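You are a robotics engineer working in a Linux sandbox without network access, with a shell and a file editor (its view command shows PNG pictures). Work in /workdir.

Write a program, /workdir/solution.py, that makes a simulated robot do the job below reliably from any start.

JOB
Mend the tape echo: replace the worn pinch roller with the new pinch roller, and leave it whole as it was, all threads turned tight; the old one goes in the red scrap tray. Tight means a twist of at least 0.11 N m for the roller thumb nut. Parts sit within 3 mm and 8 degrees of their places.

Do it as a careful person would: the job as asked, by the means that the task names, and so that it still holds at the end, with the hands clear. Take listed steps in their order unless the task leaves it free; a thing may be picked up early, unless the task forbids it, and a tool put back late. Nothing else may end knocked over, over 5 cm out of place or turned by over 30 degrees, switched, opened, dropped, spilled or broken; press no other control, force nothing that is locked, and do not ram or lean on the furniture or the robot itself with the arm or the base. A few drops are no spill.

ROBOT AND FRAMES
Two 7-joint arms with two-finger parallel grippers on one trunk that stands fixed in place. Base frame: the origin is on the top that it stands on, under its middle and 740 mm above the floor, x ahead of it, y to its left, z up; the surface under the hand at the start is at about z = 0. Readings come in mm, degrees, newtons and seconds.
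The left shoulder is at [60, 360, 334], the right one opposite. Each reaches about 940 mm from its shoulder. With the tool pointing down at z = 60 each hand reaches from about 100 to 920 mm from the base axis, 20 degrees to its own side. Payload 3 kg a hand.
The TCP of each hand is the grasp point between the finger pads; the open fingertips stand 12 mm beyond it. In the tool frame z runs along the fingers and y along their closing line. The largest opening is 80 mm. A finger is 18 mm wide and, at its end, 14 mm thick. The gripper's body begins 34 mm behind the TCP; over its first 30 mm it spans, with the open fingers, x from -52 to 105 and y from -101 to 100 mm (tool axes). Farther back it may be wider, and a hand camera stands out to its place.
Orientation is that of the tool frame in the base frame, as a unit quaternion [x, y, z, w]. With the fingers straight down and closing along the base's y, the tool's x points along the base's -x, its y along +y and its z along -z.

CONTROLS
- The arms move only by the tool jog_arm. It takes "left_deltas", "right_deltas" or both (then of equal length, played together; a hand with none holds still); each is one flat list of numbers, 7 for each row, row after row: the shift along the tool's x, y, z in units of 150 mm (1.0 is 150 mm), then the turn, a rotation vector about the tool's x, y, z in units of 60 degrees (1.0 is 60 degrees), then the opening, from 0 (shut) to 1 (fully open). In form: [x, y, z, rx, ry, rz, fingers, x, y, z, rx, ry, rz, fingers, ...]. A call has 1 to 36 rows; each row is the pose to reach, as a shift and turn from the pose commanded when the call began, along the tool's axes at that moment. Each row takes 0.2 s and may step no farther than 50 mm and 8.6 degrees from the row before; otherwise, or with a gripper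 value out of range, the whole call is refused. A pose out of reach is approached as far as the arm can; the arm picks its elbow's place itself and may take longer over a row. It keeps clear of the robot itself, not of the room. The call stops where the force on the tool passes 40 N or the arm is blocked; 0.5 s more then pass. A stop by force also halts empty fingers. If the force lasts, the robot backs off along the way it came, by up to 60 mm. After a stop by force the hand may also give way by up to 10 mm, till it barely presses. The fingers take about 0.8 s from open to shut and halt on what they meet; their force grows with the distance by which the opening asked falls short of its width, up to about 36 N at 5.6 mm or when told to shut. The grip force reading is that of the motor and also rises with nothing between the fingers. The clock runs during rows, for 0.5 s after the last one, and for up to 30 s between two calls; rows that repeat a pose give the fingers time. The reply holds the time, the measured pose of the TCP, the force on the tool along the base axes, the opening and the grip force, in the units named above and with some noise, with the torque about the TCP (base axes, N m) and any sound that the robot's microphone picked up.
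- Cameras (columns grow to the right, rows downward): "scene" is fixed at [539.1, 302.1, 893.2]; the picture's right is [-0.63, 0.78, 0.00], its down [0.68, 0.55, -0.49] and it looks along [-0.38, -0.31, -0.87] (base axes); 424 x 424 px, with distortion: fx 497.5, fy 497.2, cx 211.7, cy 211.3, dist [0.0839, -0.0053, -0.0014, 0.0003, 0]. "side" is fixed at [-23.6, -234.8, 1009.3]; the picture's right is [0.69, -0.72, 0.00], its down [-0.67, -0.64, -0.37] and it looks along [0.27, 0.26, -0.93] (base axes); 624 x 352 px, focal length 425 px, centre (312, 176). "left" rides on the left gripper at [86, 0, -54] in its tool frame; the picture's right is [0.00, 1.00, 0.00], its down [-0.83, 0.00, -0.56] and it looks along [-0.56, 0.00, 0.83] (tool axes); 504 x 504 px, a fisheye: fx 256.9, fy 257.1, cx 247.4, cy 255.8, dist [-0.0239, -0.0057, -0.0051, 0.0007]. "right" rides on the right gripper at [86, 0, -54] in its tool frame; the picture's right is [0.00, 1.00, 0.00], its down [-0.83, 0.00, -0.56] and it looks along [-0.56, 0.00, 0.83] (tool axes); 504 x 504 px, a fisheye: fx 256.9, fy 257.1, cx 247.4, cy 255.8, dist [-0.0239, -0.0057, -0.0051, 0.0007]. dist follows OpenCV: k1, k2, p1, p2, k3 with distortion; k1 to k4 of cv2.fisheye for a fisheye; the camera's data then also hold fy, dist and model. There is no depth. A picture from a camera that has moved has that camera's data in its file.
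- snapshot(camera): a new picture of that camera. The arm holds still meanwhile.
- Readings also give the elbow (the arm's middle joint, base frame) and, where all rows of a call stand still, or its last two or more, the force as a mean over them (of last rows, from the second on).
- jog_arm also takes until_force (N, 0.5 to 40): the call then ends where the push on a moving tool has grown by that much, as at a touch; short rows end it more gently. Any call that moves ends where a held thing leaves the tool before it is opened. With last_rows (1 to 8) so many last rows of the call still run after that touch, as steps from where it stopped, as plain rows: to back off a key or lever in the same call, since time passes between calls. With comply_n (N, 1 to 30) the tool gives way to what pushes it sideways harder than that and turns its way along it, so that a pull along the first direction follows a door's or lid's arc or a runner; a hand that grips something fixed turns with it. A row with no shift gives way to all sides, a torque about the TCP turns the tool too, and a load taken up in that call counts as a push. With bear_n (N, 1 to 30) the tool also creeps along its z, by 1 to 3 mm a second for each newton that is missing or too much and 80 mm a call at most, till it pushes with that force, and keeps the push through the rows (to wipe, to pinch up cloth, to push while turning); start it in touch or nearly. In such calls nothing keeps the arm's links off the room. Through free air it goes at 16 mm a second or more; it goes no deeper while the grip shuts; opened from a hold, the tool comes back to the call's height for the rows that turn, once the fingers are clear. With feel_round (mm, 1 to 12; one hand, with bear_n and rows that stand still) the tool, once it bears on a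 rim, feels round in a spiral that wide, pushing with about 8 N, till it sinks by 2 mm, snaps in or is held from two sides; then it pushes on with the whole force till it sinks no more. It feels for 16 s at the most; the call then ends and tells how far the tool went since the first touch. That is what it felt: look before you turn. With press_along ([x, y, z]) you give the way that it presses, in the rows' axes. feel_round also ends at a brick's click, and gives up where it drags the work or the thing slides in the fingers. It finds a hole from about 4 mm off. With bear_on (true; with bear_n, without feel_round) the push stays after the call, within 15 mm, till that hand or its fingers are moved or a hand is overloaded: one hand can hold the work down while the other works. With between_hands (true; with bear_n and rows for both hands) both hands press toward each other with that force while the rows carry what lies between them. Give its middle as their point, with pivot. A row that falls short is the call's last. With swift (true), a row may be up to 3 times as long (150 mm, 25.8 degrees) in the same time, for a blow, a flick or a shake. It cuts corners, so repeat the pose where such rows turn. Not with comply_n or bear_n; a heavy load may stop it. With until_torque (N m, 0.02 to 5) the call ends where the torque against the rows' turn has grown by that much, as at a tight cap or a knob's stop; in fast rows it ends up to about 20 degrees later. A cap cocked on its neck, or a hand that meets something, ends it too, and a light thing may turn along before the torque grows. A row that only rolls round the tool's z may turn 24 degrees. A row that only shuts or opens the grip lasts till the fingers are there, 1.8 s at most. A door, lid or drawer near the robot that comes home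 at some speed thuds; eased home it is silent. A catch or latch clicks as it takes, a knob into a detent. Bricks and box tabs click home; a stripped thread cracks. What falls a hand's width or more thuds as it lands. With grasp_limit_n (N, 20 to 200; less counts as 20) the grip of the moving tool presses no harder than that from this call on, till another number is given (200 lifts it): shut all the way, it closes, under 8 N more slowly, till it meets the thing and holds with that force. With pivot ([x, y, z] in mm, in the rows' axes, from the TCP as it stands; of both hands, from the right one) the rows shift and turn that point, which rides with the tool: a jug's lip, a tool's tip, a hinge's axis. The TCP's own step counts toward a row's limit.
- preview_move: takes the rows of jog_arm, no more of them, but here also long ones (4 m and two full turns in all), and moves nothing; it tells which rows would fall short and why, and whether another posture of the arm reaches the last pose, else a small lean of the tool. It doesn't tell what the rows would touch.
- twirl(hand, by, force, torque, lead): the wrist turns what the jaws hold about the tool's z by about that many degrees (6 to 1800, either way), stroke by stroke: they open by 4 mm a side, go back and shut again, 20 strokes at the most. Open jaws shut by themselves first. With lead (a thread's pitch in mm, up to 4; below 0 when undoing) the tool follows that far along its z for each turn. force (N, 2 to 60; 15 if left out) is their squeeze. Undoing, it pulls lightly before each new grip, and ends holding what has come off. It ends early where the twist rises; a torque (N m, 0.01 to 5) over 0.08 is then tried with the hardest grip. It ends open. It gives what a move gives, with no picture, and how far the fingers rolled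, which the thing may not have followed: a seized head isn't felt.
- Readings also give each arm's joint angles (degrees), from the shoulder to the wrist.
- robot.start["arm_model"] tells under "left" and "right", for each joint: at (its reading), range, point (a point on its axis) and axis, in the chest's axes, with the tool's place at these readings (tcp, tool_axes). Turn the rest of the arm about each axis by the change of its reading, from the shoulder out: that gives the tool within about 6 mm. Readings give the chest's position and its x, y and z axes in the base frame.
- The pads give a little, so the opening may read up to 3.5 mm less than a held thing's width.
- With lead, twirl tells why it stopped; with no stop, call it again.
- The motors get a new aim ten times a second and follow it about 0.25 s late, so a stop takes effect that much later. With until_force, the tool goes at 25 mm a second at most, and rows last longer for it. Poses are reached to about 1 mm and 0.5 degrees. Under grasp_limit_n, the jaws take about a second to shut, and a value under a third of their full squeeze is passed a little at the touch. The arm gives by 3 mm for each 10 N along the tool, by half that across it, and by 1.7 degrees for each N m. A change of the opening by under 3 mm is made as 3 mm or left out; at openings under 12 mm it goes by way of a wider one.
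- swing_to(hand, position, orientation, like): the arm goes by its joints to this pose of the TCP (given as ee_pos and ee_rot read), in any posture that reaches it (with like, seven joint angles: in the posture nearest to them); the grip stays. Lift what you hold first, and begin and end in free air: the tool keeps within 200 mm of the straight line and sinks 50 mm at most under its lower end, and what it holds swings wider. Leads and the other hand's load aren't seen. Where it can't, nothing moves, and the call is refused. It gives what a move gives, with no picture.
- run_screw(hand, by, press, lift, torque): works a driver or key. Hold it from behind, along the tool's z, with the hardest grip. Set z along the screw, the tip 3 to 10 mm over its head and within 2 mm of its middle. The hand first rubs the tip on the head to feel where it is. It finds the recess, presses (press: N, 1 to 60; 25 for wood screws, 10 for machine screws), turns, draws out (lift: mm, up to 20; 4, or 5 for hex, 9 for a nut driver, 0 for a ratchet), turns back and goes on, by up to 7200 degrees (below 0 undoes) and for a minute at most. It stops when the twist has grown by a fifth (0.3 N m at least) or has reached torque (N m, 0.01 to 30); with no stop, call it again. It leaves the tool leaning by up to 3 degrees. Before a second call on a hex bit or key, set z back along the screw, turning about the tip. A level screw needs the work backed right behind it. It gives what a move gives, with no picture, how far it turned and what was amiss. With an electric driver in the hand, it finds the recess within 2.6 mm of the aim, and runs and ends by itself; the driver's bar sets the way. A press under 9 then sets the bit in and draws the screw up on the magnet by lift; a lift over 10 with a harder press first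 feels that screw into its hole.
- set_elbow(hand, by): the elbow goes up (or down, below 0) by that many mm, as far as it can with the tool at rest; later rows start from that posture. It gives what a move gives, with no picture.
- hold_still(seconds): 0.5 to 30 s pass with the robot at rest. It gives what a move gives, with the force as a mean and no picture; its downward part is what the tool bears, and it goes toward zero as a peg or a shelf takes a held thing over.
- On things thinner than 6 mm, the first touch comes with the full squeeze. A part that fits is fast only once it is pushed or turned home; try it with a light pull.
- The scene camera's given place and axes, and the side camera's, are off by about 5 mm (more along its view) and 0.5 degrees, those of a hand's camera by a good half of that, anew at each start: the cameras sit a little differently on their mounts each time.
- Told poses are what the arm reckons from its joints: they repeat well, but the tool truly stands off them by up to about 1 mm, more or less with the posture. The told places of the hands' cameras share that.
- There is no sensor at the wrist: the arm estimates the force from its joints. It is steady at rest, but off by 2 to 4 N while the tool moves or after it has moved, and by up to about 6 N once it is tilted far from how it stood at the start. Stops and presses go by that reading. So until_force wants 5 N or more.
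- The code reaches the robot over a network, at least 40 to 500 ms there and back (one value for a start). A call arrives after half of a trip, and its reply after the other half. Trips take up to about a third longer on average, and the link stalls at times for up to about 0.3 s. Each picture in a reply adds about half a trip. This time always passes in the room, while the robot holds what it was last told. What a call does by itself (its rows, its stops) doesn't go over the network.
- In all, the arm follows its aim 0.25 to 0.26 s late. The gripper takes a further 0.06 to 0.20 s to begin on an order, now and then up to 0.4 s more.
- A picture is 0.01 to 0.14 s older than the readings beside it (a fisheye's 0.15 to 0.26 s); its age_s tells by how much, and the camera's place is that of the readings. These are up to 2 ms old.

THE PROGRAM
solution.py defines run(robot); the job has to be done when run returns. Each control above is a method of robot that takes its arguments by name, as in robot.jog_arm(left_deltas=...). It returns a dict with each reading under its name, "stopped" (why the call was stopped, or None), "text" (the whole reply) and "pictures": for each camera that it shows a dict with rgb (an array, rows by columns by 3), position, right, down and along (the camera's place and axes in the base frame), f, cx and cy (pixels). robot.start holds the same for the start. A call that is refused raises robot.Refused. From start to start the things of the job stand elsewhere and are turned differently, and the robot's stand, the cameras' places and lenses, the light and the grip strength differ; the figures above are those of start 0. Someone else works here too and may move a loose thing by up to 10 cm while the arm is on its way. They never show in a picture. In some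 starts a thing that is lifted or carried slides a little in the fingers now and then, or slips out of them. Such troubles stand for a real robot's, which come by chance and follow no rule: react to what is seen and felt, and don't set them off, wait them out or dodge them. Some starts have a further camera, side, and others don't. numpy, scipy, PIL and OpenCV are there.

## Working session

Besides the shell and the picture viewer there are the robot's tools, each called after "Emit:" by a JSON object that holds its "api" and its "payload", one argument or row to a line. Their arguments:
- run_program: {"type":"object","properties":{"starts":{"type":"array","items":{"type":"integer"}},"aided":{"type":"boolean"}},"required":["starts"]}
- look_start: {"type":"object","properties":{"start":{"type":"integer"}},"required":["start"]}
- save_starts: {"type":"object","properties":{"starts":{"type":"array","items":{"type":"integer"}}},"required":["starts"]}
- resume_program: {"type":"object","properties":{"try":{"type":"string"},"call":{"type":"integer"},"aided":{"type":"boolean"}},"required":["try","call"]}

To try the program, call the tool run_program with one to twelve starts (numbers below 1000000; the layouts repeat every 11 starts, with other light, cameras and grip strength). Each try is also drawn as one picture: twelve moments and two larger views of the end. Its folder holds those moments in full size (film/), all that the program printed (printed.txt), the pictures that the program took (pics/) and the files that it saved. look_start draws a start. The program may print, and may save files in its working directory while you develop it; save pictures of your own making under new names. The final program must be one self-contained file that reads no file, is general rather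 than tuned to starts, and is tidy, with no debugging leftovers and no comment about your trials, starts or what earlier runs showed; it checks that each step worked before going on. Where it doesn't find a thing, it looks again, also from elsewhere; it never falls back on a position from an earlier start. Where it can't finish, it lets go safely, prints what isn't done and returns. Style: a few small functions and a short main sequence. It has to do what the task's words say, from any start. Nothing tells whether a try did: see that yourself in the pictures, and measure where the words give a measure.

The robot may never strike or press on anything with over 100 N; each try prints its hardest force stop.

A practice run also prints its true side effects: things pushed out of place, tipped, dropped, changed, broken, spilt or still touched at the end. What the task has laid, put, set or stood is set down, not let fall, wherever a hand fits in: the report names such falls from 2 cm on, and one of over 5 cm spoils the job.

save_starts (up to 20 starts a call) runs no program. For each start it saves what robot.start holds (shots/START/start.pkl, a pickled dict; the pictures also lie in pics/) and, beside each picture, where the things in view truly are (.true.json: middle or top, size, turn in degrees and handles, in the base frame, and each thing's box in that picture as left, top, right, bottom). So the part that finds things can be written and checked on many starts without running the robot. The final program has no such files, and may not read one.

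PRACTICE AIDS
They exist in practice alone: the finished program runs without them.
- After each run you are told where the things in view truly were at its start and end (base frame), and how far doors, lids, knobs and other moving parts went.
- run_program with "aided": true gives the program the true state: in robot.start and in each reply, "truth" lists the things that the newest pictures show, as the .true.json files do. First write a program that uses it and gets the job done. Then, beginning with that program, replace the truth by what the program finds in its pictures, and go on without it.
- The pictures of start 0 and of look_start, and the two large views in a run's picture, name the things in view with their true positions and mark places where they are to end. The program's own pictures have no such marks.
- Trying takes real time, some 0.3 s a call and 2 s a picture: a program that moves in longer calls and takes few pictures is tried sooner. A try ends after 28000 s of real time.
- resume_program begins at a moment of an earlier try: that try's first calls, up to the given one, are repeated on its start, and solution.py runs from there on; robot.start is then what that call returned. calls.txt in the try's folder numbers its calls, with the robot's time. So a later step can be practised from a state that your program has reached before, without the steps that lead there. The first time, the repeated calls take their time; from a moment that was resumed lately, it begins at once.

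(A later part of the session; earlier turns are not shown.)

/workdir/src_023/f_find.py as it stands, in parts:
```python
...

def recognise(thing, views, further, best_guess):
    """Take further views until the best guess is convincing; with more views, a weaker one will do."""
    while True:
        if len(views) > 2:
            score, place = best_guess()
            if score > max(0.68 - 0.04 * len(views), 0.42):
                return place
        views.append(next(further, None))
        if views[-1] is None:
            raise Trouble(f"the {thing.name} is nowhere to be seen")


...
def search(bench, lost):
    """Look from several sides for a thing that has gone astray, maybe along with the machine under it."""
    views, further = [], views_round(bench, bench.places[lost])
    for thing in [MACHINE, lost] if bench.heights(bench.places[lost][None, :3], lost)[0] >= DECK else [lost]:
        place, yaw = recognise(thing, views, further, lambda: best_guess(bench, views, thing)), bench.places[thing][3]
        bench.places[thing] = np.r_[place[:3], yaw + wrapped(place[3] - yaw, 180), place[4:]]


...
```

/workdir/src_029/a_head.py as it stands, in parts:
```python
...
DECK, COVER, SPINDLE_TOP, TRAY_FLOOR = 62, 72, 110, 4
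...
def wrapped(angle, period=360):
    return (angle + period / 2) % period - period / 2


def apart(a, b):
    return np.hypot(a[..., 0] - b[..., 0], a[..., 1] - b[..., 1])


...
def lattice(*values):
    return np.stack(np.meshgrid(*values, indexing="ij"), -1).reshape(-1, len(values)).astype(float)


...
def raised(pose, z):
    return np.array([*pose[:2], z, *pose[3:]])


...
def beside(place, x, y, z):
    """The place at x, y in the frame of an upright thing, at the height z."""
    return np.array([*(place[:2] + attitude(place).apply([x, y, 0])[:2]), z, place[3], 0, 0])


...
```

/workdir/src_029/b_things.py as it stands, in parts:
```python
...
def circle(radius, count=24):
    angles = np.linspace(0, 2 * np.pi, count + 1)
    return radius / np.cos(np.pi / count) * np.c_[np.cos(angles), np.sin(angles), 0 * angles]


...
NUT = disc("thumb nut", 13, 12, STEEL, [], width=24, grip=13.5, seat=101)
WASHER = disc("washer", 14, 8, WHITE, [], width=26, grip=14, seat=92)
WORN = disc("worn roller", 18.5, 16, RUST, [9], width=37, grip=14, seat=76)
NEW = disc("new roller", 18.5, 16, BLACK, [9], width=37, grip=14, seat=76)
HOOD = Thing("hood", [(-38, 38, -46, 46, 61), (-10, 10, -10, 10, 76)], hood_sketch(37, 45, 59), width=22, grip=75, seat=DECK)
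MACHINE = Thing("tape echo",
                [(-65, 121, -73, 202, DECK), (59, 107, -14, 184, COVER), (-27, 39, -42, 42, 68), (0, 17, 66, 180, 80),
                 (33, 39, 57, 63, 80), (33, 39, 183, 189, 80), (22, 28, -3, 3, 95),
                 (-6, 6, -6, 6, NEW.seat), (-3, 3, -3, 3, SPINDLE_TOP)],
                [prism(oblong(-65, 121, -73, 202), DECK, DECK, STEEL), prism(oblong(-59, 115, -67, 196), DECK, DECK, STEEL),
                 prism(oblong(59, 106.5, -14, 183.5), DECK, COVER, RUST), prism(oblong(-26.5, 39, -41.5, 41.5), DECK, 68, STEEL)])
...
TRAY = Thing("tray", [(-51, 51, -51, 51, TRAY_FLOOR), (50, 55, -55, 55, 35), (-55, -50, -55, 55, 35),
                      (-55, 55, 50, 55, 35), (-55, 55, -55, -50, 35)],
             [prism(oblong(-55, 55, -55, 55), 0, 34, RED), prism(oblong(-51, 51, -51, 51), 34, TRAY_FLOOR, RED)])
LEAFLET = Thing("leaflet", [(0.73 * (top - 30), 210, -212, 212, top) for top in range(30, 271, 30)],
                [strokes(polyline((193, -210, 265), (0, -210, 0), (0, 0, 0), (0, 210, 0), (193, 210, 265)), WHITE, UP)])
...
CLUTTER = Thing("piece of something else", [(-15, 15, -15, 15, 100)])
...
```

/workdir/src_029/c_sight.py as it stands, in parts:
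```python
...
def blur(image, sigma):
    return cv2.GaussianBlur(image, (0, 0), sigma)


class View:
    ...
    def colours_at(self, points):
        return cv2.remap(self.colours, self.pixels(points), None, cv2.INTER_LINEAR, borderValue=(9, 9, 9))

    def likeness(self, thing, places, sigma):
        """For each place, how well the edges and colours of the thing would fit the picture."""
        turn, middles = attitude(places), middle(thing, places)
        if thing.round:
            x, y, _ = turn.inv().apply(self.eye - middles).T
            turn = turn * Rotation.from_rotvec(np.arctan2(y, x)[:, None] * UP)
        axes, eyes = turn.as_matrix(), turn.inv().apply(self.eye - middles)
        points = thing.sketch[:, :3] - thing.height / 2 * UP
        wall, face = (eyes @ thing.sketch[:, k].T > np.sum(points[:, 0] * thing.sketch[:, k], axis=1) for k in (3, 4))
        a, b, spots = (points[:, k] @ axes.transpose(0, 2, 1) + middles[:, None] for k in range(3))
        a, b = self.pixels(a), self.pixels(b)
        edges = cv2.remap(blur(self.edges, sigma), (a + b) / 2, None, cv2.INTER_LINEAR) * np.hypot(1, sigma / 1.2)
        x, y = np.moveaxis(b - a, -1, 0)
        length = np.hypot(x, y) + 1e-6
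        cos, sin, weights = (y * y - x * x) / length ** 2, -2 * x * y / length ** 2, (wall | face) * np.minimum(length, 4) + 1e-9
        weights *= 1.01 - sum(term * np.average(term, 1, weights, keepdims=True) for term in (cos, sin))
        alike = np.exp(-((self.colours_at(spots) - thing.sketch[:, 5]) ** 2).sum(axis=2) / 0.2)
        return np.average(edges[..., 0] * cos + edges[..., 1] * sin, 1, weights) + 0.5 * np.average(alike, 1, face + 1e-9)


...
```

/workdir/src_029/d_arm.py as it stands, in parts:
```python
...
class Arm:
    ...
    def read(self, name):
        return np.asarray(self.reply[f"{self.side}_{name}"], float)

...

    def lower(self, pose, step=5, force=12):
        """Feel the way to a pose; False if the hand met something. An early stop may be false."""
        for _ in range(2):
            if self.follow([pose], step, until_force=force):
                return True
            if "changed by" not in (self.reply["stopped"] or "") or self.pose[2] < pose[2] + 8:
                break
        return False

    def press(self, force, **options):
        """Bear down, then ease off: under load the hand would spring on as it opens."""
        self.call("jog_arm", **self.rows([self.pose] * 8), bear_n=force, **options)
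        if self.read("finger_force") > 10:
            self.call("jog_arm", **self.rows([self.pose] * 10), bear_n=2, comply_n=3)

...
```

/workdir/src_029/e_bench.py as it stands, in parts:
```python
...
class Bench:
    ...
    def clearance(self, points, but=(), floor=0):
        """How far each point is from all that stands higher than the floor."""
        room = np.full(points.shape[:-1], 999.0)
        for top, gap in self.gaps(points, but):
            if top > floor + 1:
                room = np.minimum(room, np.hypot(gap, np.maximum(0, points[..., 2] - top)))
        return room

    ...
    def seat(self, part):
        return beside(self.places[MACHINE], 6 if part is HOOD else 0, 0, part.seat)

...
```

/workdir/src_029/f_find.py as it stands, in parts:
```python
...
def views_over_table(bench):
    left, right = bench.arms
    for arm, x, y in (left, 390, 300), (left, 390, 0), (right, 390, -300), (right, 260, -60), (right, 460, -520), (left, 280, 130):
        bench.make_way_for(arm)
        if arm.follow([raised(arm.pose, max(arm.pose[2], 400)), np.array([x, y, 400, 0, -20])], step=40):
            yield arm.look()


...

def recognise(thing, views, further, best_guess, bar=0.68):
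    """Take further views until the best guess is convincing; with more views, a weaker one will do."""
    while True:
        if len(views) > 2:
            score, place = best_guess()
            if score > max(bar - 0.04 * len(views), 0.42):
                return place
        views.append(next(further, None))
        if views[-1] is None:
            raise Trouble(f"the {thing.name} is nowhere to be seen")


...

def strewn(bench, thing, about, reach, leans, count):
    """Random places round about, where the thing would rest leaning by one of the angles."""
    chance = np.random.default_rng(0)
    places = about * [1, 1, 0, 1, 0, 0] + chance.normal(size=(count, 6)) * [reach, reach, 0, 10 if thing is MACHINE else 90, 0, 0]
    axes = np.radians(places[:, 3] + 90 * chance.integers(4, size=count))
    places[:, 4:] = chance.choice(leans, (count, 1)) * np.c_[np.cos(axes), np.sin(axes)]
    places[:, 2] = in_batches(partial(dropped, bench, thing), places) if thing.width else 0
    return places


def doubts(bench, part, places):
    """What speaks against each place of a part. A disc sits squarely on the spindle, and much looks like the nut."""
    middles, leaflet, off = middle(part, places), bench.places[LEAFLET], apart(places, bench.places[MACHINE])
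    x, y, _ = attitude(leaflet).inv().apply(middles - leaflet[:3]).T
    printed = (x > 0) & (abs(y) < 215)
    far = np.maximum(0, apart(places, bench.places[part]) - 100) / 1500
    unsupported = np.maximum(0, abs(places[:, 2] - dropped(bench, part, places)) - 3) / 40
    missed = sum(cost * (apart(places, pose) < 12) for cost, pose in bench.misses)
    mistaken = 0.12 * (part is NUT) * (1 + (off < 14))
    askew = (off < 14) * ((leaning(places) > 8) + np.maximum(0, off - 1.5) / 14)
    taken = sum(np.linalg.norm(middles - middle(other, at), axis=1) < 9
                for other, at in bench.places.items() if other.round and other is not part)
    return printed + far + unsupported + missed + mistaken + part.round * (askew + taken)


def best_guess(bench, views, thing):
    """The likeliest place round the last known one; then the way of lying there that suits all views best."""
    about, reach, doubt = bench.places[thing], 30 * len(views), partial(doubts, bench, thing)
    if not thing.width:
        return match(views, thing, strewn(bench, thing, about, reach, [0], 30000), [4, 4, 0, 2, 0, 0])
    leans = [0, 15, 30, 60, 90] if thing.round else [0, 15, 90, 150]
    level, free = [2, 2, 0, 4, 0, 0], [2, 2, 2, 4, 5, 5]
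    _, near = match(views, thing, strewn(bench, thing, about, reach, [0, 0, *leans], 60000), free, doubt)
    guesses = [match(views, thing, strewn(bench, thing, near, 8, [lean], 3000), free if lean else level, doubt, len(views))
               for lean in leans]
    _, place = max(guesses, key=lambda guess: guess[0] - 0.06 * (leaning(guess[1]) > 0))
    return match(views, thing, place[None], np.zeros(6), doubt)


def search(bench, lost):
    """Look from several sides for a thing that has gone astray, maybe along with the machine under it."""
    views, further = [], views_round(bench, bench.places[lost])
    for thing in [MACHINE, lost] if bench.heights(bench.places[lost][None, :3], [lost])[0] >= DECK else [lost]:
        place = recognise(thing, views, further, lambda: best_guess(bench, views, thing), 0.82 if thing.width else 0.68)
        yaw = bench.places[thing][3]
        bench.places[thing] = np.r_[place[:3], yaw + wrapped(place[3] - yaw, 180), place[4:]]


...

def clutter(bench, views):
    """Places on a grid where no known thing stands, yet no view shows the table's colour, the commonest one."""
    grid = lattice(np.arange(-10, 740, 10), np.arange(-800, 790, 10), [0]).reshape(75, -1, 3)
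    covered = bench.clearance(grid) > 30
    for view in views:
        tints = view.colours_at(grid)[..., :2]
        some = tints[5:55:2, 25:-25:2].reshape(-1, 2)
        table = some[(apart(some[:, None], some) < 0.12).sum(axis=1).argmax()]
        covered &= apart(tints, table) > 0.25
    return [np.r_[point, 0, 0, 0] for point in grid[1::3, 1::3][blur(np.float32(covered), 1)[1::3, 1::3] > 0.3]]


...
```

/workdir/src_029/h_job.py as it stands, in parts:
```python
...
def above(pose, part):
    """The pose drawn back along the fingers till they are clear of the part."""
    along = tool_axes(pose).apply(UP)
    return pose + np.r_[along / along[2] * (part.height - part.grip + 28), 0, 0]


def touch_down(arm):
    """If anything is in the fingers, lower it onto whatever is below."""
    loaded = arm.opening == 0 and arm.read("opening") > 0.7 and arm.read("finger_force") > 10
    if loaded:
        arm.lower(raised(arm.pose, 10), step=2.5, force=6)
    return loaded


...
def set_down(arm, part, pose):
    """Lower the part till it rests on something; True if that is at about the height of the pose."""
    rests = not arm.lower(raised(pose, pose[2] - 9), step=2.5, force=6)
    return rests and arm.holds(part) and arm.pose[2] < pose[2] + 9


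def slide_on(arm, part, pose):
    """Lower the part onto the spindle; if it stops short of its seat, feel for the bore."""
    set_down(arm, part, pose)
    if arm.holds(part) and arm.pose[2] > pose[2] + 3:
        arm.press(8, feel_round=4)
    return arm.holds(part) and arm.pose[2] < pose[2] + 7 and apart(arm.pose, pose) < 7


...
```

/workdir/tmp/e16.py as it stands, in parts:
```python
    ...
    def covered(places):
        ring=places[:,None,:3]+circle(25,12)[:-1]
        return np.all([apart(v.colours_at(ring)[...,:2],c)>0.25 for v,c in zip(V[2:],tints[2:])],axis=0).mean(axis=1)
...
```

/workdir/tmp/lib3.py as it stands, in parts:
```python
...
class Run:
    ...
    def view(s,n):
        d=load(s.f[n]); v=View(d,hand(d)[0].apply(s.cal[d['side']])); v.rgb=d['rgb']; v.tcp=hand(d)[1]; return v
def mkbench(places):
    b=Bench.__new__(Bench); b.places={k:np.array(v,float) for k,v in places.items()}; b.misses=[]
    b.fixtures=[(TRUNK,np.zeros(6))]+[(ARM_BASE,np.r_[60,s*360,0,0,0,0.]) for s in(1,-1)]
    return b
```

```bash
cd /workdir && python - <<'E'
def sub(p,*pairs):
    s=open(p).read()
    for a,b in pairs:
        assert s.count(a)==1,(p,a,s.count(a)); s=s.replace(a,b)
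    open(p,'w').write(s)
sub('src/c_sight.py',
('''    def likeness(self''','''    def shows_table(self, points):
        """Whether each point has the table's tint, which is the commonest one."""
        some = self.colours_at(lattice(range(40, 540, 20), range(-550, 540, 20), [0])[None])[0]
        table = some[(apart(some[:, None], some) < 0.12).sum(axis=1).argmax()]
        return apart(self.colours_at(points), table) < 0.25

    def likeness(self'''))
s=open('src/f_find.py').read()
s=s[:s.index('def clutter')]+'''def covered(views, points):
    return ~np.any([view.shows_table(points) for view in views], axis=0)


def clutter(bench, views):
    """Places on a grid where the table is covered, though no known thing stands there."""
    grid = lattice(np.arange(-10, 740, 10), np.arange(-800, 790, 10), [0]).reshape(75, -1, 3)
    unknown = blur(np.float32(covered(views, grid) & (bench.clearance(grid) > 30)), 1)
    return [np.r_[point, 0, 0, 0] for point in grid[1::3, 1::3][unknown[1::3, 1::3] > 0.3]]


def survey(bench):
    """Find all that matters from high above. The hood shows where the machine is.
    Unlike the core of a roll of tape, the new roller has bare table round it."""
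    for arm in bench.arms:
        arm.rest()
        arm.calibrate()
    further = views_over_table(bench)
    views = [arm.look() for arm in bench.arms] + [next(further) for _ in range(3)]

    def locate(thing, seeds, doubt=lambda places: 0):
        bench.places[thing] = recognise(thing, views, further, lambda: match(views, thing, seeds, [4, 4, 0, 3, 0, 0], doubt))

    locate(HOOD, all_over(12, DECK, range(-90, 90, 15)))
    locate(MACHINE, np.array([beside(bench.places[HOOD] + [0, 0, 0, turn, 0, 0], -6, 0, 0) for turn in (0, 180)]))
    locate(TRAY, all_over(12, 0, range(0, 90, 15)))
    locate(LEAFLET, all_over(12, 0, range(-90, 91, 6)))
    locate(NEW, all_over(5, 0, [0]), lambda places: 0.4 * covered(views[2:], places[:, None, :3] + circle(25, 12)).mean(axis=1))
    bench.places.update({part: bench.seat(part) for part in (HOOD, NUT, WASHER, WORN)})
    bench.fixtures += [(CLUTTER, place) for place in clutter(bench, views[2:])]
'''
open('src/f_find.py','w').write(s)
sub('src/f_find.py',
("def recognise(thing, views, further, best_guess, bar=0.68):","def recognise(thing, views, further, best_guess):"),
("max(bar - 0.04 * len(views), 0.42)","max((0.82 if thing.width else 0.68) - 0.04 * len(views), 0.42)"),
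("        place = recognise(thing, views, further, lambda: best_guess(bench, views, thing), 0.82 if thing.width else 0.68)\n        yaw = bench.places[thing][3]\n",
 "        place, yaw = recognise(thing, views, further, lambda: best_guess(bench, views, thing)), bench.places[thing][3]\n"),
("def strewn(","def all_over(step, z, yaws):\n    return lattice(range(40, 700, step), range(-700, 700, step), [z], yaws, [0], [0])\n\n\ndef strewn("),
("np.maximum(0, apart(places, bench.places[part]) - 100) / 1500","np.clip(apart(places, bench.places[part]) - 100, 0, 200) / 1500"),
("    _, near = match(views, thing, strewn(bench, thing, about, reach, [0, 0, *leans], 60000), free, doubt)\n",
 "    seeds = strewn(bench, thing, about, reach, [0, 0, *leans], 60000)\n    _, near = match(views, thing, np.vstack([seeds, all_over(5, 0, [0])]) if len(views) > 6 else seeds, free, doubt)\n"),
('"""The likeliest place round the last known one; then the way of lying there that suits all views best."""',
 '"""The likeliest place round the last known one, or after many views anywhere;\n    then the way of lying there that suits all views best."""'))
sub('src/d_arm.py',("def lower(self, pose, step=5, force=12)","def lower(self, pose, step=2.5, force=12)"))
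sub('src/h_job.py',("arm.lower(raised(arm.pose, 10), step=2.5, force=6)","arm.lower(raised(arm.pose, 10), step=1.5, force=6)"),
("pose[2] - 9), step=2.5, force=6)","pose[2] - 9), step=1.5, force=6)"),("arm.press(8, feel_round=4)","arm.press(6, feel_round=4)"))
E
cat > tmp/e17.py <<'E'
# whole survey on stored pictures
exec(open('/workdir/tmp/lib3.py').read())
TRUE={7:(206,-556),8:(381,-255),9:(121,-70),10:(224,-381),0:(260,-285),1:(204,-281),2:(116,8),3:(431,-325),4:(173,-266),5:(294,-244),6:(250,-244)}
HD={7:(283,-310,-85),8:(231,-31,-107),9:(277,-215,-82),10:(294,-165,-68),0:(181,-136,-102),1:(248,-44,-74),2:(262,39,-84),3:(243,-146,-119),4:(272,2,-75),5:(204,-100,-92),6:(187,-48,-100)}
TR={7:(187,-2),8:(246,323),9:(93,150),10:(199,195),0:(310,207),1:(274,339),2:(246,380),3:(278,183),4:(254,391),5:(247,264),6:(211,255)}
LF={7:(596,-281,-90),8:(561,6,-98),9:(542,-30,-87),10:(563,-184,-88),0:(529,24,-91),1:(560,70,-89),2:(513,77,-89),3:(599,-102,-96),4:(590,159,-85),5:(483,-48,-94),6:(509,-64,-104)}
class FA:
    def __init__(s,v): s.v=v
    def rest(s): pass
    def calibrate(s): pass
    def look(s): return s.v
_m=match
def one(name):
    global views_over_table, match
    r=Run(name); V=[r.view(n) for n in sorted(r.f)[:5]]; k=int(name.split('start')[1])%11; S={}
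    def match(views,thing,*a): s,p=_m(views,thing,*a); S[thing]=s; return s,p
    b=mkbench({}); b.arms=[FA(V[0]),FA(V[1])]; views_over_table=lambda b: iter(V[2:]); t=time.process_time()
    try: survey(b)
    except Trouble as e: return name+' '+str(e)+str({t.name:round(s,2) for t,s in S.items()})
    P=b.places; d=lambda p,q: apart(p,np.array(q))
    return '%s hood %.2f e%.0f y%+.1f | mach %.2f | tray %.2f e%.0f | leaf %.2f e%.0f | new %.2f e%.0f | clutter %d %.0fs'%(name[:3]+name[9:],S[HOOD],d(P[HOOD],HD[k]),wrapped(P[HOOD][3]-HD[k][2]-90),S[MACHINE],S[TRAY],d(P[TRAY],TR[k]),S[LEAFLET],d(beside(P[LEAFLET],96,0,0),LF[k]),S[NEW],d(P[NEW],TRUE[k]),len(b.fixtures)-3,time.process_time()-t)
if __name__=='__main__':
    from multiprocessing import Pool
    cv2.setNumThreads(1)
    names=[os.path.basename(d) for p in sys.argv[1:] for d in sorted(glob.glob('/workdir/runs/%s*'%p)) if len(glob.glob(d+'/pics/*.png'))>8]
    with Pool(2) as P:
        for l in P.imap(one,names): print(l,flush=True)
E
export OMP_NUM_THREADS=1; time timeout 575 python tmp/e17.py 029
```

```text
029129 hood 1.06 e1 y-0.5 | mach 0.68 | tray 1.00 e5 | leaf 1.00 e5 | new 0.82 e2 | clutter 349 38s
029130 hood 1.05 e3 y-0.4 | mach 0.63 | tray 1.09 e2 | leaf 0.97 e10 | new 0.82 e1 | clutter 432 38s
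029131 hood 1.02 e5 y+0.4 | mach 0.61 | tray 1.05 e1 | leaf 0.98 e6 | new 0.79 e4 | clutter 422 34s
029132 hood 0.99 e8 y-0.4 | mach 0.58 | tray 1.07 e1 | leaf 0.99 e4 | new 0.80 e4 | clutter 445 35s
029133 hood 1.11 e3 y-1.0 | mach 0.60 | tray 1.01 e2 | leaf 0.99 e2 | new 0.83 e1 | clutter 402 34s
029134 hood 1.09 e2 y+0.3 | mach 0.60 | tray 0.89 e3 | leaf 0.99 e2 | new 0.77 e1 | clutter 453 34s
029135 hood 0.98 e3 y-0.3 | mach 0.60 | tray 1.10 e2 | leaf 0.97 e2 | new 0.80 e2 | clutter 345 33s
029136 hood 1.09 e3 y+0.9 | mach 0.68 | tray 0.95 e3 | leaf 0.99 e4 | new 0.77 e1 | clutter 364 34s
029137 hood 1.00 e2 y-0.2 | mach 0.59 | tray 1.03 e3 | leaf 0.93 e4 | new 0.80 e2 | clutter 410 34s
029138 hood 1.00 e1 y-0.1 | mach 0.64 | tray 1.07 e2 | leaf 0.97 e15 | new 0.83 e3 | clutter 383 35s
029139 hood 1.18 e2 y+0.0 | mach 0.72 | tray 1.09 e4 | leaf 1.00 e4 | new 0.79 e3 | clutter 357 36s
029140 hood 1.06 e3 y-0.0 | mach 0.67 | tray 1.03 e5 | leaf 0.99 e7 | new 0.80 e2 | clutter 350 33s
real	3m34.214s
user	6m53.512s
sys	0m10.976s
```

```bash
cd /workdir && python - <<'E'
s=open('src/f_find.py').read()
s=s[:s.index('def survey')]+'''def survey(bench):
    """Find all that matters from high above. The hood shows where the machine is.
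    Unlike the core of a roll of tape, the new roller has bare table round it."""
    for arm in bench.arms:
        arm.rest()
        arm.calibrate()
    from_rest, further = [arm.look() for arm in bench.arms], views_over_table(bench)
    near = [next(further) for _ in range(3)]

    def locate(thing, views, seeds, doubt=lambda places: 0):
        bench.places[thing] = recognise(thing, views, further, lambda: match(views, thing, seeds, [4, 4, 0, 3, 0, 0], doubt))

    def enclosed(places):
        return 0.4 * covered(near, places[:, None, :3] + circle(25, 12)).mean(axis=1)

    locate(HOOD, near, all_over(12, DECK, range(-90, 90, 15)))
    locate(MACHINE, near, np.array([beside(bench.places[HOOD] + [0, 0, 0, turn, 0, 0], -6, 0, 0) for turn in (0, 180)]))
    locate(TRAY, near, all_over(12, 0, range(0, 90, 15)))
    locate(LEAFLET, near, all_over(12, 0, range(-90, 91, 6)))
    locate(NEW, near + from_rest, all_over(5, 0, [0]), enclosed)
    bench.places.update({part: bench.seat(part) for part in (HOOD, NUT, WASHER, WORN)})
    bench.fixtures += [(CLUTTER, place) for place in clutter(bench, near)]
'''
open('src/f_find.py','w').write(s)
E
sed -i "s/| mach %.2f |/| mach %.2f e%.0f |/; s/S\[MACHINE\],S\[TRAY\]/S[MACHINE],d(beside(P[MACHINE],6,0,0),HD[k]),S[TRAY]/" tmp/e17.py
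export OMP_NUM_THREADS=1; (python tmp/e17.py 029 023 018 016 015 > tmp/e17.out 2>&1; python tmp/e6.py 3,4 disc > tmp/e6d.out 2>&1; echo done >> tmp/e6d.out) & 
sleep 570; cat /workdir/tmp/e17.out
```

```text
029129 hood 1.05 e2 y-0.0 | mach 0.65 e2 | tray 0.95 e6 | leaf 0.91 e10 | new 0.82 e2 | clutter 350 23s
029130 hood 1.03 e3 y-0.5 | mach 0.63 e3 | tray 1.06 e2 | leaf 0.90 e3 | new 0.82 e1 | clutter 432 24s
029131 hood 1.02 e3 y-1.2 | mach 0.62 e3 | tray 1.04 e1 | leaf 0.98 e1 | new 0.79 e4 | clutter 421 23s
029132 hood 0.95 e2 y-0.9 | mach 0.62 e2 | tray 1.04 e1 | leaf 0.93 e4 | new 0.80 e4 | clutter 445 22s
029133 hood 1.11 e2 y-0.5 | mach 0.60 e2 | tray 0.95 e2 | leaf 0.96 e2 | new 0.83 e1 | clutter 402 22s
029134 hood 1.09 e2 y+0.3 | mach 0.60 e2 | tray 0.77 e2 | leaf 0.99 e2 | new 0.77 e1 | clutter 453 22s
029135 hood 0.98 e3 y-0.4 | mach 0.60 e3 | tray 1.09 e1 | leaf 0.92 e7 | new 0.80 e2 | clutter 344 24s
029136 hood 1.07 e3 y+0.9 | mach 0.64 e3 | tray 0.85 e4 | leaf 0.88 e4 | new 0.77 e1 | clutter 363 24s
029137 hood 0.96 e3 y+0.0 | mach 0.58 e3 | tray 1.00 e3 | leaf 0.93 e13 | new 0.80 e2 | clutter 410 23s
029138 hood 0.99 e0 y-0.2 | mach 0.61 e0 | tray 1.01 e1 | leaf 0.95 e4 | new 0.83 e3 | clutter 383 25s
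029139 hood 0.97 e2 y+0.1 | mach 0.64 e2 | tray 1.03 e2 | leaf 0.92 e2 | new 0.79 e3 | clutter 357 24s
029140 hood 1.01 e2 y-0.8 | mach 0.60 e2 | tray 0.95 e5 | leaf 0.82 e13 | new 0.80 e2 | clutter 352 24s
023117 hood 1.00 e1 y-0.4 | mach 0.66 e1 | tray 1.04 e4 | leaf 0.93 e6 | new 0.75 e2 | clutter 372 23s
023118 hood 0.97 e2 y-0.3 | mach 0.64 e2 | tray 0.96 e4 | leaf 0.89 e15 | new 0.84 e2 | clutter 358 24s
023119 hood 1.08 e2 y-0.0 | mach 0.63 e2 | tray 1.04 e2 | leaf 0.90 e5 | new 0.82 e3 | clutter 438 22s
023120 hood 1.03 e2 y-0.8 | mach 0.60 e2 | tray 1.02 e3 | leaf 0.93 e1 | new 0.80 e3 | clutter 425 23s
023_start121 the tape echo is nowhere to be seen{'hood': np.float64(0.95), 'tape echo': np.float64(0.54)}
023122 hood 1.05 e2 y-0.5 | mach 0.58 e2 | tray 0.95 e3 | leaf 0.97 e3 | new 0.78 e3 | clutter 402 23s
023123 hood 1.06 e1 y+0.1 | mach 0.64 e1 | tray 0.84 e2 | leaf 0.95 e3 | new 0.72 e4 | clutter 440 23s
023124 hood 0.98 e0 y+0.1 | mach 0.60 e0 | tray 1.03 e2 | leaf 0.93 e1 | new 0.80 e1 | clutter 348 22s
023125 hood 1.07 e1 y+0.4 | mach 0.60 e1 | tray 0.82 e3 | leaf 0.92 e7 | new 0.77 e5 | clutter 359 22s
023126 hood 1.00 e2 y-0.1 | mach 0.58 e2 | tray 1.03 e1 | leaf 0.95 e12 | new 0.79 e3 | clutter 387 22s
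023127 hood 0.97 e3 y+0.0 | mach 0.60 e3 | tray 1.01 e3 | leaf 0.93 e6 | new 0.80 e2 | clutter 388 23s
023128 hood 1.00 e4 y+0.5 | mach 0.59 e4 | tray 1.03 e3 | leaf 0.91 e2 | new 0.77 e3 | clutter 355 23s
018100 hood 1.08 e4 y-0.2 | mach 0.63 e4 | tray 0.97 e4 | leaf 0.85 e2 | new 0.80 e3 | clutter 404 24s
018101 hood 1.07 e2 y+0.4 | mach 0.66 e2 | tray 0.84 e0 | leaf 1.00 e1 | new 0.80 e2 | clutter 440 22s
018102 hood 0.98 e1 y-0.1 | mach 0.59 e1 | tray 1.06 e1 | leaf 0.89 e5 | new 0.83 e5 | clutter 345 23s
018103 hood 1.12 e3 y+0.7 | mach 0.66 e3 | tray 0.91 e4 | leaf 0.93 e4 | new 0.75 e3 | clutter 360 23s
018104 hood 0.86 e5 y-0.0 | mach 0.58 e5 | tray 0.99 e5 | leaf 0.93 e4 | new 0.81 e6 | clutter 406 23s
018105 hood 0.95 e2 y-0.2 | mach 0.61 e2 | tray 0.97 e2 | leaf 0.94 e16 | new 0.78 e1 | clutter 410 23s
01894 hood 0.93 e4 y-0.4 | mach 0.60 e4 | tray 0.99 e2 | leaf 0.91 e2 | new 0.80 e2 | clutter 397 23s
01895 hood 0.98 e1 y-0.1 | mach 0.63 e1 | tray 1.04 e3 | leaf 0.91 e5 | new 0.78 e3 | clutter 368 23s
01896 hood 1.01 e2 y-1.6 | mach 0.58 e2 | tray 0.95 e4 | leaf 0.91 e7 | new 0.85 e1 | clutter 346 23s
01897 hood 1.05 e4 y-0.8 | mach 0.62 e4 | tray 1.03 e4 | leaf 0.90 e3 | new 0.82 e2 | clutter 444 24s
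01898 hood 1.06 e0 y-0.6 | mach 0.61 e0 | tray 0.99 e3 | leaf 0.95 e2 | new 0.74 e2 | clutter 419 24s
01899 hood 0.92 e4 y-0.8 | mach 0.58 e4 | tray 1.05 e2 | leaf 0.95 e17 | new 0.78 e1 | clutter 435 24s
01670 hood 1.12 e1 y+0.9 | mach 0.60 e1 | tray 0.80 e2 | leaf 0.93 e4 | new 0.80 e2 | clutter 365 23s
01671 hood 0.99 e3 y-0.8 | mach 0.58 e3 | tray 1.00 e2 | leaf 0.92 e10 | new 0.80 e1 | clutter 386 24s
01672 hood 0.98 e2 y-0.5 | mach 0.60 e2 | tray 1.00 e1 | leaf 0.93 e16 | new 0.78 e0 | clutter 410 23s
01673 hood 0.98 e4 y+0.7 | mach 0.59 e4 | tray 1.04 e2 | leaf 0.91 e11 | new 0.81 e2 | clutter 345 24s
01674 hood 1.05 e0 y-0.3 | mach 0.65 e0 | tray 0.95 e5 | leaf 0.94 e10 | new 0.83 e0 | clutter 350 22s
01675 hood 1.03 e2 y-0.5 | mach 0.62 e2 | tray 1.05 e2 | leaf 0.92 e2 | new 0.78 e5 | clutter 442 23s
01676 hood 1.01 e3 y-1.2 | mach 0.62 e3 | tray 1.02 e1 | leaf 0.98 e1 | new 0.78 e3 | clutter 420 22s
01677 hood 0.99 e2 y-1.1 | mach 0.62 e2 | tray 1.08 e3 | leaf 0.96 e3 | new 0.78 e1 | clutter 442 24s
01678 hood 1.06 e0 y-0.5 | mach 0.60 e0 | tray 0.98 e2 | leaf 0.96 e1 | new 0.79 e2 | clutter 405 22s
01679 hood 1.05 e5 y+0.1 | mach 0.62 e5 | tray 0.81 e6 | leaf 1.01 e3 | new 0.74 e3 | clutter 446 23s
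01680 hood 0.97 e1 y-0.0 | mach 0.58 e1 | tray 1.06 e1 | leaf 0.91 e3 | new 0.82 e3 | clutter 342 23s
```

```bash
cd /workdir; tail -5 tmp/e17.out; echo; tail -45 tmp/e6d.out; ps aux | grep -c "tmp/e"; ps aux | grep "tmp/e" | head
```

```text
01565 hood 1.00 e1 y-0.1 | mach 0.63 e1 | tray 1.02 e3 | leaf 0.97 e2 | new 0.79 e2 | clutter 420 24s
01566 hood 0.98 e3 y-2.3 | mach 0.61 e3 | tray 1.07 e4 | leaf 0.96 e6 | new 0.84 e3 | clutter 444 22s
01567 hood 1.08 e1 y-0.8 | mach 0.58 e1 | tray 0.98 e2 | leaf 0.96 e2 | new 0.77 e1 | clutter 406 24s
01568 hood 1.05 e5 y+0.5 | mach 0.67 e5 | tray 0.86 e5 | leaf 0.96 e7 | new 0.76 e7 | clutter 450 22s
01569 hood 1.05 e4 y-0.1 | mach 0.60 e4 | tray 1.07 e3 | leaf 0.90 e1 | new 0.88 e2 | clutter 345 23s

  1 47 new ro t  0 z 80 d 37 0s
  3 50 thumb  t  0 z107 d  1 0s
  5 54 new ro t  0 z  8 d 63 0s
  7 60 thumb  t159 z 72 d 31 0s
 16 70 thumb  t157 z 72 d 32 | 3: ok 0.71 l 20 e  1 | 4: ok 0.78 l 21 e  1 18s
 42 73 worn r t  0 z 84 d 19 | 3: ok 0.77 l  0 e  1 | 4: ok 0.82 l  0 e  1 24s
 44 73 new ro t  0 z  8 d 59 | 3: ok 0.99 l  0 e  0 | 4: ok 1.00 l  0 e  0 22s
 45 73 new ro t  0 z 80 d 36 | 3: ok 0.73 l  0 e  1 | 4: ok 0.76 l  0 e  0 25s
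 46 73 new ro t 41 z 80 d 72 | 3: ok 0.74 l 39 e  0 | 4: ok 0.74 l 39 e  1 24s
 58 75 washer t  0 z 96 d 18 | 3: ok 1.01 l  0 e  1 | 4: ok 1.00 l  0 e  1 19s
 59 75 washer t180 z 76 d 23 | 3: ok 1.17 l  0 e  1 | 4: ok 1.17 l  0 e  1 19s
 60 75 washer t180 z 76 d  9 | 3: ok 1.15 l  0 e  1 | 4: ok 1.15 l  0 e  1 19s
 61 75 worn r t  0 z 80 d 39 | 3: ok 0.92 l  0 e  1 | 4: ok 0.92 l  0 e  0 24s
 89 77 worn r t  0 z  8 d 55 | 3: ok 1.02 l  0 e  1 | 4: ok 1.02 l  0 e  1 25s
 90 77 new ro t  0 z  8 d 33 | 3: ok 0.88 l  0 e  1 | 4: ok 0.88 l  0 e  1 24s
 91 77 thumb  t158 z 72 d 43 | 3: ok 0.60 l 20 e  1 | 4: ok 0.66 l 20 e  2 19s
 93 78 worn r t  0 z 84 d  1 | 3: ok 0.72 l  0 e  1 | 4: ok 0.71 l  0 e  1 24s
 94 78 worn r t  0 z 70 d 62 | 3: ok 0.99 l  3 e  2 | 4: ok 1.00 l  3 e  2 23s
102 79 new ro t  0 z  8 d  2 | 3: ok 0.95 l  0 e  1 | 4: ok 0.95 l  0 e  1 23s
106 80 washer t 20 z 71 d  1 | 3: ok 1.17 l 20 e  1 | 4: ok 1.17 l 20 e  0 19s
110 80 thumb  t180 z 74 d 26 | 3: ok 0.88 l  0 e  0 | 4: ok 0.88 l  0 e  0 19s
112 80 thumb  t 57 z 75 d 31 | 3: ok 0.69 l 56 e  0 | 4: ok 0.69 l 55 e  1 19s
113 80 washer t 10 z 74 d 49 | 3: ok 1.17 l  8 e  1 | 4: ok 1.16 l  8 e  0 18s
114 80 washer t 20 z 71 d  2 | 3: ok 1.17 l 19 e  1 | 4: ok 1.16 l 22 e  1 20s
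134 84 thumb  t159 z 72 d 28 | 3: ok 0.72 l 20 e  2 8s
135 84 new ro t  0 z  8 d  1 | 3: ok 0.89 l  0 e  1 10s
136 84 new ro t  0 z 80 d 38 | 3: ok 0.87 l  0 e  2 11s
137 84 new ro t 73 z 83 d 37 | 3: ok 0.69 l 72 e  1 11s
139 84 washer t  0 z 72 d 43 | 3: ok 1.05 l  5 e  2 9s
140 84 washer t  0 z 72 d  1 | 3: ok 1.02 l  0 e  0 8s
141 84 thumb  t  0 z 78 d 70 | 3: ok 0.76 l  0 e  0 9s
147 89 thumb  t 90 z 74 d 33 | 3: ok 0.66 l 82 e  1 9s
149 89 new ro t  0 z  8 d 53 | 3: ok 1.01 l  0 e  1 11s
150 89 new ro t  0 z  8 d 62 | 3: ok 1.04 l  0 e  1 10s
151 89 thumb  t 90 z 84 d 85 | 3: ok 0.75 l 89 e  1 9s
154 91 worn r t  0 z 84 d 38 | 3: ok 0.92 l  0 e  1 11s
155 91 washer t165 z 69 d 51 | 3: ok 1.10 l 16 e  1 9s
156 91 thumb  t146 z 74 d 58 | 3: ok 0.78 l 33 e  1 | 4: ok 0.87 l 33 e  2 19s
157 91 thumb  t  0 z 78 d 33 | 3: ok 0.94 l  0 e  0 9s
160 92 washer t159 z 71 d 56 | 3: ok 1.17 l 21 e  2 9s
164 05 new ro t  0 z  8 d 62 | 3: ok 0.98 l  0 e  0 11s
done
1
agent    17377  0.0  0.0   4320  2700 ?        S    13:38   0:00 grep tmp/e
```

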